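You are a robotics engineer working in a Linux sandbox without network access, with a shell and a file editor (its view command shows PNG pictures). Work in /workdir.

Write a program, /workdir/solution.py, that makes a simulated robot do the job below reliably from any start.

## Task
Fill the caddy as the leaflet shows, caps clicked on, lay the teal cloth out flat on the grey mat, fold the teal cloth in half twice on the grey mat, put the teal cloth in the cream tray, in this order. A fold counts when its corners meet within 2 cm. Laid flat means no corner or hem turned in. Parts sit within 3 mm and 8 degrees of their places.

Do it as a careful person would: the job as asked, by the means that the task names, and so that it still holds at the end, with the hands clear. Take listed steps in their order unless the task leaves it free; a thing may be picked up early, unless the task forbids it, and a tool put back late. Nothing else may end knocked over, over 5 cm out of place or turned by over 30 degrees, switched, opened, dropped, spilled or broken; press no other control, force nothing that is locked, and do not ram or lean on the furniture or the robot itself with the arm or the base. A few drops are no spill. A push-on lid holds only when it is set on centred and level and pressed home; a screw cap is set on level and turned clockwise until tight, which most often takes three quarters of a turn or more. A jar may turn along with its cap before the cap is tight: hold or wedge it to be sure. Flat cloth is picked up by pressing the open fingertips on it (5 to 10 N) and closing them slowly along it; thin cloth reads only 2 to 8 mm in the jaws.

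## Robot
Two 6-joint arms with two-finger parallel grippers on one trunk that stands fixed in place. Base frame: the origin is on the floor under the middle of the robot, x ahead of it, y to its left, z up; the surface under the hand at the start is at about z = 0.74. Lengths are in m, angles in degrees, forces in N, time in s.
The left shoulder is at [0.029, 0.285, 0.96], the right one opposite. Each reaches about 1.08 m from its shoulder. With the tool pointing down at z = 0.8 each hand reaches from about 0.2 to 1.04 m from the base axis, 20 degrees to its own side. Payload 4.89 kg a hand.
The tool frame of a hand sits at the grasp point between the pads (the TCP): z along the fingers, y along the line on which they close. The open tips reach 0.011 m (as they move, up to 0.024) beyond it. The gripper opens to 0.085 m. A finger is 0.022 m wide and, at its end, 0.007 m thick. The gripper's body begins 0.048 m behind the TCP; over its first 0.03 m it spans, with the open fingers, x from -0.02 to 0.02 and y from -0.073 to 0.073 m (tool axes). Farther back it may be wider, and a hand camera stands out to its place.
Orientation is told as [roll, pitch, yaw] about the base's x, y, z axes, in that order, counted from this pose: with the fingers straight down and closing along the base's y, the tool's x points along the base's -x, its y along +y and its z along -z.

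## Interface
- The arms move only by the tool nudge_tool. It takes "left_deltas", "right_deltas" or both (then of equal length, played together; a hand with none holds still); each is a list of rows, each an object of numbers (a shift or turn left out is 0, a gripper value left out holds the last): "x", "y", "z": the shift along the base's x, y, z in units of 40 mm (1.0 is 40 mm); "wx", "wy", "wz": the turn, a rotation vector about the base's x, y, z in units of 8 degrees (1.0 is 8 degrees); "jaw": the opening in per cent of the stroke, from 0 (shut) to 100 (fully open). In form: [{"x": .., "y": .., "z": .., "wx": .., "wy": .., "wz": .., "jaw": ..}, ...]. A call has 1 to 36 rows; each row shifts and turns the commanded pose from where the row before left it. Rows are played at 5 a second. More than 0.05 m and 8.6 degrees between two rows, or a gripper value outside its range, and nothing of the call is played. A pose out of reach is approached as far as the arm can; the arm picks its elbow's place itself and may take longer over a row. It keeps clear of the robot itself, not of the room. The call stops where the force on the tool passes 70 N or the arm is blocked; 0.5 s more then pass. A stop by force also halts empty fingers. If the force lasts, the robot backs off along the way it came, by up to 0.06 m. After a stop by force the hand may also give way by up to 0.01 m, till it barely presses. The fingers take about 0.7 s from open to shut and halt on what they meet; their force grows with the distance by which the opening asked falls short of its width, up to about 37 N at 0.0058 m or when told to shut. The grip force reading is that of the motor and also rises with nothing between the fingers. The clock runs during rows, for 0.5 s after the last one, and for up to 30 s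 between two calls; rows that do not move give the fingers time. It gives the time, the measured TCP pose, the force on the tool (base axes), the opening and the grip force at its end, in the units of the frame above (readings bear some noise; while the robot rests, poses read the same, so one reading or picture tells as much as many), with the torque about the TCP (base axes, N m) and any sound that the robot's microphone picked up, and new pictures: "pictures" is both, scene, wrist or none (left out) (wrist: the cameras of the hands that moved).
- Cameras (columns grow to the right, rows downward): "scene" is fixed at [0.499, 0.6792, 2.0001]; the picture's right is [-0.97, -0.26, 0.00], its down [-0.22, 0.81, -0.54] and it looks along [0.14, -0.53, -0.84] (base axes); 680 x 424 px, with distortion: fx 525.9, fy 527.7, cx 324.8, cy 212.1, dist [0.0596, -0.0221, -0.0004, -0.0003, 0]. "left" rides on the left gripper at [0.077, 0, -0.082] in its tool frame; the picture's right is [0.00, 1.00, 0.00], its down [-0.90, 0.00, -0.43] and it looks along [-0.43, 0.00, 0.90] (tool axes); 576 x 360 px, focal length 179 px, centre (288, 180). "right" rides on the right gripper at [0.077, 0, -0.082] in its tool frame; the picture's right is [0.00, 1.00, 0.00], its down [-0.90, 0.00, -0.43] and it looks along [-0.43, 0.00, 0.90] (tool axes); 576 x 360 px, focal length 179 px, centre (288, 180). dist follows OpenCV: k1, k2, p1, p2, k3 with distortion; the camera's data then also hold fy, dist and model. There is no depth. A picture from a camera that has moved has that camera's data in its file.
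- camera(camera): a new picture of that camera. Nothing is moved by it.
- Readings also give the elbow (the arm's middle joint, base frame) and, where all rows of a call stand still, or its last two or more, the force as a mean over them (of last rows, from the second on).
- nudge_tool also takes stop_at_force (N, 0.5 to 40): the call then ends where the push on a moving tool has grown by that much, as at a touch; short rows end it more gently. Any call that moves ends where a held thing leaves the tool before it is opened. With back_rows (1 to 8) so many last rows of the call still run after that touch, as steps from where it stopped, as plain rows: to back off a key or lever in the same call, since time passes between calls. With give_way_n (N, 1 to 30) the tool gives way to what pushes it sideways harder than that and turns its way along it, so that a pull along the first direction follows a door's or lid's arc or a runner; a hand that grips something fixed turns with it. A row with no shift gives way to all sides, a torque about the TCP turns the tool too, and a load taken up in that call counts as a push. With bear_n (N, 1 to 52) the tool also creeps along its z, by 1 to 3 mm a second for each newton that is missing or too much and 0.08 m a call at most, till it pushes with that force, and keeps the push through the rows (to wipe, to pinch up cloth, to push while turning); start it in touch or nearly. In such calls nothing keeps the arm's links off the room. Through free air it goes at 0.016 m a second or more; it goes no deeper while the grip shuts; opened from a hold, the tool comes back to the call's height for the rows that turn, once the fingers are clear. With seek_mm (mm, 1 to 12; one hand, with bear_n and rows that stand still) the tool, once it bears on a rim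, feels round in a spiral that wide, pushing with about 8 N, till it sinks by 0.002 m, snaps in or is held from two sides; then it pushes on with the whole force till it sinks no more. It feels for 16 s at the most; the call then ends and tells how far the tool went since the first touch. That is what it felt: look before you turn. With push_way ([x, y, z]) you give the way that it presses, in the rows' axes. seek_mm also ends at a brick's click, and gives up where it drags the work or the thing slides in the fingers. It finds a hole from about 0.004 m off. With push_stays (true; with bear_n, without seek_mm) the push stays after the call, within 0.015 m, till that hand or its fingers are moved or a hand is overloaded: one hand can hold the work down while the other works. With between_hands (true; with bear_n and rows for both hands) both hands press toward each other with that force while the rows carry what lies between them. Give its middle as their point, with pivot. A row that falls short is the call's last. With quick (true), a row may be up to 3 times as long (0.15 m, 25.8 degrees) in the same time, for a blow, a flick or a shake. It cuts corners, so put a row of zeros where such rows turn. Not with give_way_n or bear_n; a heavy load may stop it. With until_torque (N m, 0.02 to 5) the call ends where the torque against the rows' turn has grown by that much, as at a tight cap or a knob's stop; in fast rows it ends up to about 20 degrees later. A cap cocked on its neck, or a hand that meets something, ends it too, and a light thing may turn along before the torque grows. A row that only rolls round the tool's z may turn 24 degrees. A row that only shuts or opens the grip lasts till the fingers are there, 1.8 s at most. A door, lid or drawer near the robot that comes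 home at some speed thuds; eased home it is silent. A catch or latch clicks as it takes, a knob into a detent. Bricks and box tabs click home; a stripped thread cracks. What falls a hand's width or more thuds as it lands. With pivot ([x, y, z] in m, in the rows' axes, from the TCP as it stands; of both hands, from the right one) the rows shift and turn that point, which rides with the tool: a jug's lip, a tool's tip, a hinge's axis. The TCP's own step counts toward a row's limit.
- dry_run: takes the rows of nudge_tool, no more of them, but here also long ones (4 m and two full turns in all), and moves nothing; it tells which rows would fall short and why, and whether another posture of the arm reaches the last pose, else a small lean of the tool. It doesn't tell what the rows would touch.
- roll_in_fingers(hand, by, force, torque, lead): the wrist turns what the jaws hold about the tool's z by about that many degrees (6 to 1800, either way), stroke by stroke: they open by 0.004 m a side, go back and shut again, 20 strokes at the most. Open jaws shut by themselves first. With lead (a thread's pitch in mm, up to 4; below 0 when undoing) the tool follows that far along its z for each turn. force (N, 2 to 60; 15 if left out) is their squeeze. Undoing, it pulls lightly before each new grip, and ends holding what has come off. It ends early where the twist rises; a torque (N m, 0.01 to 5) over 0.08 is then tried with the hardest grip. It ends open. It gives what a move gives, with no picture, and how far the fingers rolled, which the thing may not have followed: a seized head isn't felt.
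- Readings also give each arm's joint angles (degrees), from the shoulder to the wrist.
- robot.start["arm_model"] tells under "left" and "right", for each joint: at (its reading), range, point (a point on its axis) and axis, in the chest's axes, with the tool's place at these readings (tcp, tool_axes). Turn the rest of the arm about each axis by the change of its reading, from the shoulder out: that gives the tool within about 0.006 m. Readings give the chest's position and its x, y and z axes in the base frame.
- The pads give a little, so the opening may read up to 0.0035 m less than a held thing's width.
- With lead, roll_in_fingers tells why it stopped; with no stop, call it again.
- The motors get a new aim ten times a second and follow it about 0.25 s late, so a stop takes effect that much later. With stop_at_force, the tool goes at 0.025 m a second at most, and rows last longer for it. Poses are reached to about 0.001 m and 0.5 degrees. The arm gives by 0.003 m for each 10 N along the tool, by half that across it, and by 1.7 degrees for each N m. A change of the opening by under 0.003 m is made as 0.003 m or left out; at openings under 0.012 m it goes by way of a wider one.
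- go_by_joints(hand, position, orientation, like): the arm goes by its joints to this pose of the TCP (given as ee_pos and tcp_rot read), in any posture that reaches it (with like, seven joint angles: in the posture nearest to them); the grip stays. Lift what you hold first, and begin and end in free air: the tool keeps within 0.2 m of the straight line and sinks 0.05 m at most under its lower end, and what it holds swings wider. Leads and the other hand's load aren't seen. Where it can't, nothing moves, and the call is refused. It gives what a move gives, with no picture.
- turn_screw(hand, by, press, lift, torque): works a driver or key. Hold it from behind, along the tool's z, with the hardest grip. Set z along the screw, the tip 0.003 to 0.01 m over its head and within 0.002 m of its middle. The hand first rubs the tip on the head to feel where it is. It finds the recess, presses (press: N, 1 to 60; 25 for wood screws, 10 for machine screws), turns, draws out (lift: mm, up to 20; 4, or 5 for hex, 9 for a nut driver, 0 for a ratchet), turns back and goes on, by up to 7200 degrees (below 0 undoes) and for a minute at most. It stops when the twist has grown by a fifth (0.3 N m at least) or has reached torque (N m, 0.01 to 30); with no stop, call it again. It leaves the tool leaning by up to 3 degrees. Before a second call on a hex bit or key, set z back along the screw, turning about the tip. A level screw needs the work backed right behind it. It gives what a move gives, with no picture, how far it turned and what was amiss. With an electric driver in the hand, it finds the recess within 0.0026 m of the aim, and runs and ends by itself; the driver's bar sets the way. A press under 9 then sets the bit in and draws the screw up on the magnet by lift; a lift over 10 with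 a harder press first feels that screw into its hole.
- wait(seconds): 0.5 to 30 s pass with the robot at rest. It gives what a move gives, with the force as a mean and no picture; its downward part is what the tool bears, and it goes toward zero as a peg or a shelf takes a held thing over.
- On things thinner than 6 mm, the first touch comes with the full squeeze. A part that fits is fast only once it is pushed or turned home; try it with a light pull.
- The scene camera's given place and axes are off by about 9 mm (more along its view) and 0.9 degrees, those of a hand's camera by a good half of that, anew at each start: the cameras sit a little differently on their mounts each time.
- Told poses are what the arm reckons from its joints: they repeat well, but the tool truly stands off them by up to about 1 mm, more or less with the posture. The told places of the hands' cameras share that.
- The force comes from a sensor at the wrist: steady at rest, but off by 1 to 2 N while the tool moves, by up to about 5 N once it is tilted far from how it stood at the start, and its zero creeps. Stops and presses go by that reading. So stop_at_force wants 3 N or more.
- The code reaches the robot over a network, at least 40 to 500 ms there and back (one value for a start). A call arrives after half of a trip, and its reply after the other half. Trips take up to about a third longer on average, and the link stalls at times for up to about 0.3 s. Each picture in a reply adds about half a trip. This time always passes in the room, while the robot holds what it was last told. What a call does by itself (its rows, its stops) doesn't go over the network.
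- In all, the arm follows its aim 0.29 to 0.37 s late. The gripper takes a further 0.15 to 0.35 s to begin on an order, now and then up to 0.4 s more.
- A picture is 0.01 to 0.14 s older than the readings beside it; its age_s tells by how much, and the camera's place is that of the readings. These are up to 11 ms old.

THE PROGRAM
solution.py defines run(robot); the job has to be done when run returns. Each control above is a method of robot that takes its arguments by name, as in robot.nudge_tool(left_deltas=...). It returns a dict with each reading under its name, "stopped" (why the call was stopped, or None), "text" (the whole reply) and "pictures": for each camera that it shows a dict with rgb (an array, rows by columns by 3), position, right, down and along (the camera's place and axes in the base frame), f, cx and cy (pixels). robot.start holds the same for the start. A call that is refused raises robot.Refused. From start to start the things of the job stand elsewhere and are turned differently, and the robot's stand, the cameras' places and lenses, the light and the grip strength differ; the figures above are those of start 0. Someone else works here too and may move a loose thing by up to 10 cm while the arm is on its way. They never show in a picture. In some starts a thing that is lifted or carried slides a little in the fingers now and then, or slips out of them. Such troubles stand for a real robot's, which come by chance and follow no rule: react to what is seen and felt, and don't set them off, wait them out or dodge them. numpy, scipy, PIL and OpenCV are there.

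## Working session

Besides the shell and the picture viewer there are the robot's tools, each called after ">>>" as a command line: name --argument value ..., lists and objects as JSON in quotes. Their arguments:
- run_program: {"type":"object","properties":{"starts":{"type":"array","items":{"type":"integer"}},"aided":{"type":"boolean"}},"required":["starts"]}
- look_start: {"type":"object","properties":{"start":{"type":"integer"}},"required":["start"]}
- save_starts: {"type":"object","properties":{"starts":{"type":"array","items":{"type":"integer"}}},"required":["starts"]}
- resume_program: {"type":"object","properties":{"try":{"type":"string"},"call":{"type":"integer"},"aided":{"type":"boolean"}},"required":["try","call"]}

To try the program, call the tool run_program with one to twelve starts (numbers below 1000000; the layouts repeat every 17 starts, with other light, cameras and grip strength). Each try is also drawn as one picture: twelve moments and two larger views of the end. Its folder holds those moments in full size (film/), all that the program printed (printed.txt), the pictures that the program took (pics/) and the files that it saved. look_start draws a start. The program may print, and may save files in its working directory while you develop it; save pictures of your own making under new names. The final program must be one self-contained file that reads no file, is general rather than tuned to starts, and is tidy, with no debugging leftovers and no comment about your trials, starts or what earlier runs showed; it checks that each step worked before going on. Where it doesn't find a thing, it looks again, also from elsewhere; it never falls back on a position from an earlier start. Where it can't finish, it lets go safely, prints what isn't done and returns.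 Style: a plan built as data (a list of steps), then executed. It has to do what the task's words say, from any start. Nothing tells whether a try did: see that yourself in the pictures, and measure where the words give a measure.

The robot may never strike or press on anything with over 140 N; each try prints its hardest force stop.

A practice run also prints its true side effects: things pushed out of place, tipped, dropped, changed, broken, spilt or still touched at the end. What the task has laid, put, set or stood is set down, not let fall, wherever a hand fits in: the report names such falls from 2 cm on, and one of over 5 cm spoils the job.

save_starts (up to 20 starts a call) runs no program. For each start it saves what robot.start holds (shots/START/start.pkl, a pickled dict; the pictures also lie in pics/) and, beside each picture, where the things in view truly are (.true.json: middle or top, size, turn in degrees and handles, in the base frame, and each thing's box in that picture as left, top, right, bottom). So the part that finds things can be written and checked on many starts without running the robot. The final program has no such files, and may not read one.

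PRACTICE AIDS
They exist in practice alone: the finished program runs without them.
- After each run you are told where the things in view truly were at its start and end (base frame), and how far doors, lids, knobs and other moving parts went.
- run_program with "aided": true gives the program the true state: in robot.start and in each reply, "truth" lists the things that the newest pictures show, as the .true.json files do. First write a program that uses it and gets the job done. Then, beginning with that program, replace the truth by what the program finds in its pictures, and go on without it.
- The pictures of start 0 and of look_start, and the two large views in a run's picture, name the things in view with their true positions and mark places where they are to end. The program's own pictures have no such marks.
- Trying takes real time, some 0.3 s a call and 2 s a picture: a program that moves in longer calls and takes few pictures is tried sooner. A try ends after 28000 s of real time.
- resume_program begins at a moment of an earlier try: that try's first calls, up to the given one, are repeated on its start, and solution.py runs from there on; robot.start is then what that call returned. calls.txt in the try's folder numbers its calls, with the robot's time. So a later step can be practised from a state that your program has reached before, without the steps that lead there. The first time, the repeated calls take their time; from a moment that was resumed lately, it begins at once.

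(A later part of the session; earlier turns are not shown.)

View /workdir/runs/076_start179/film.png

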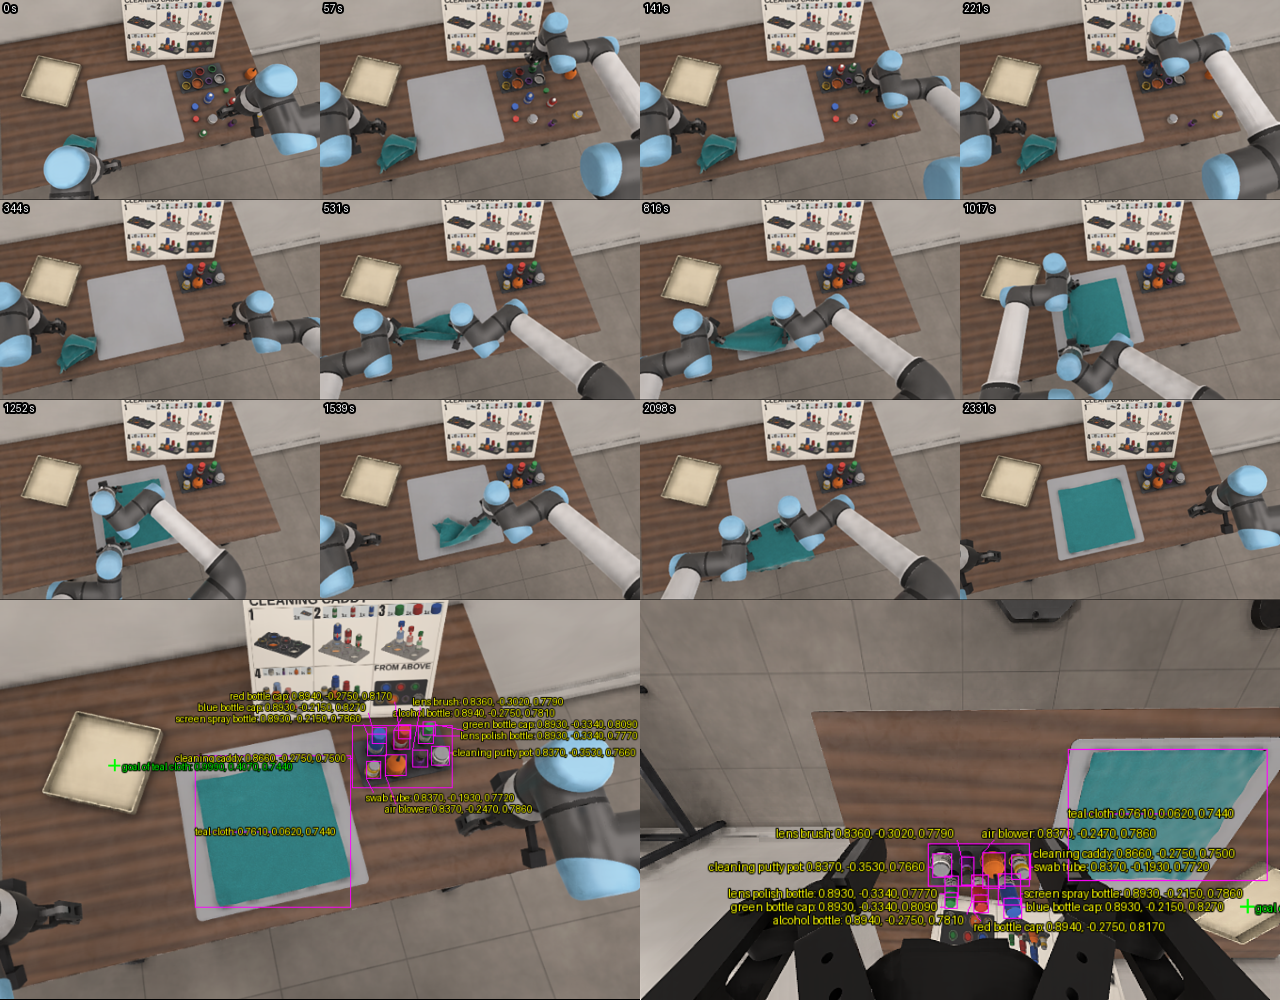

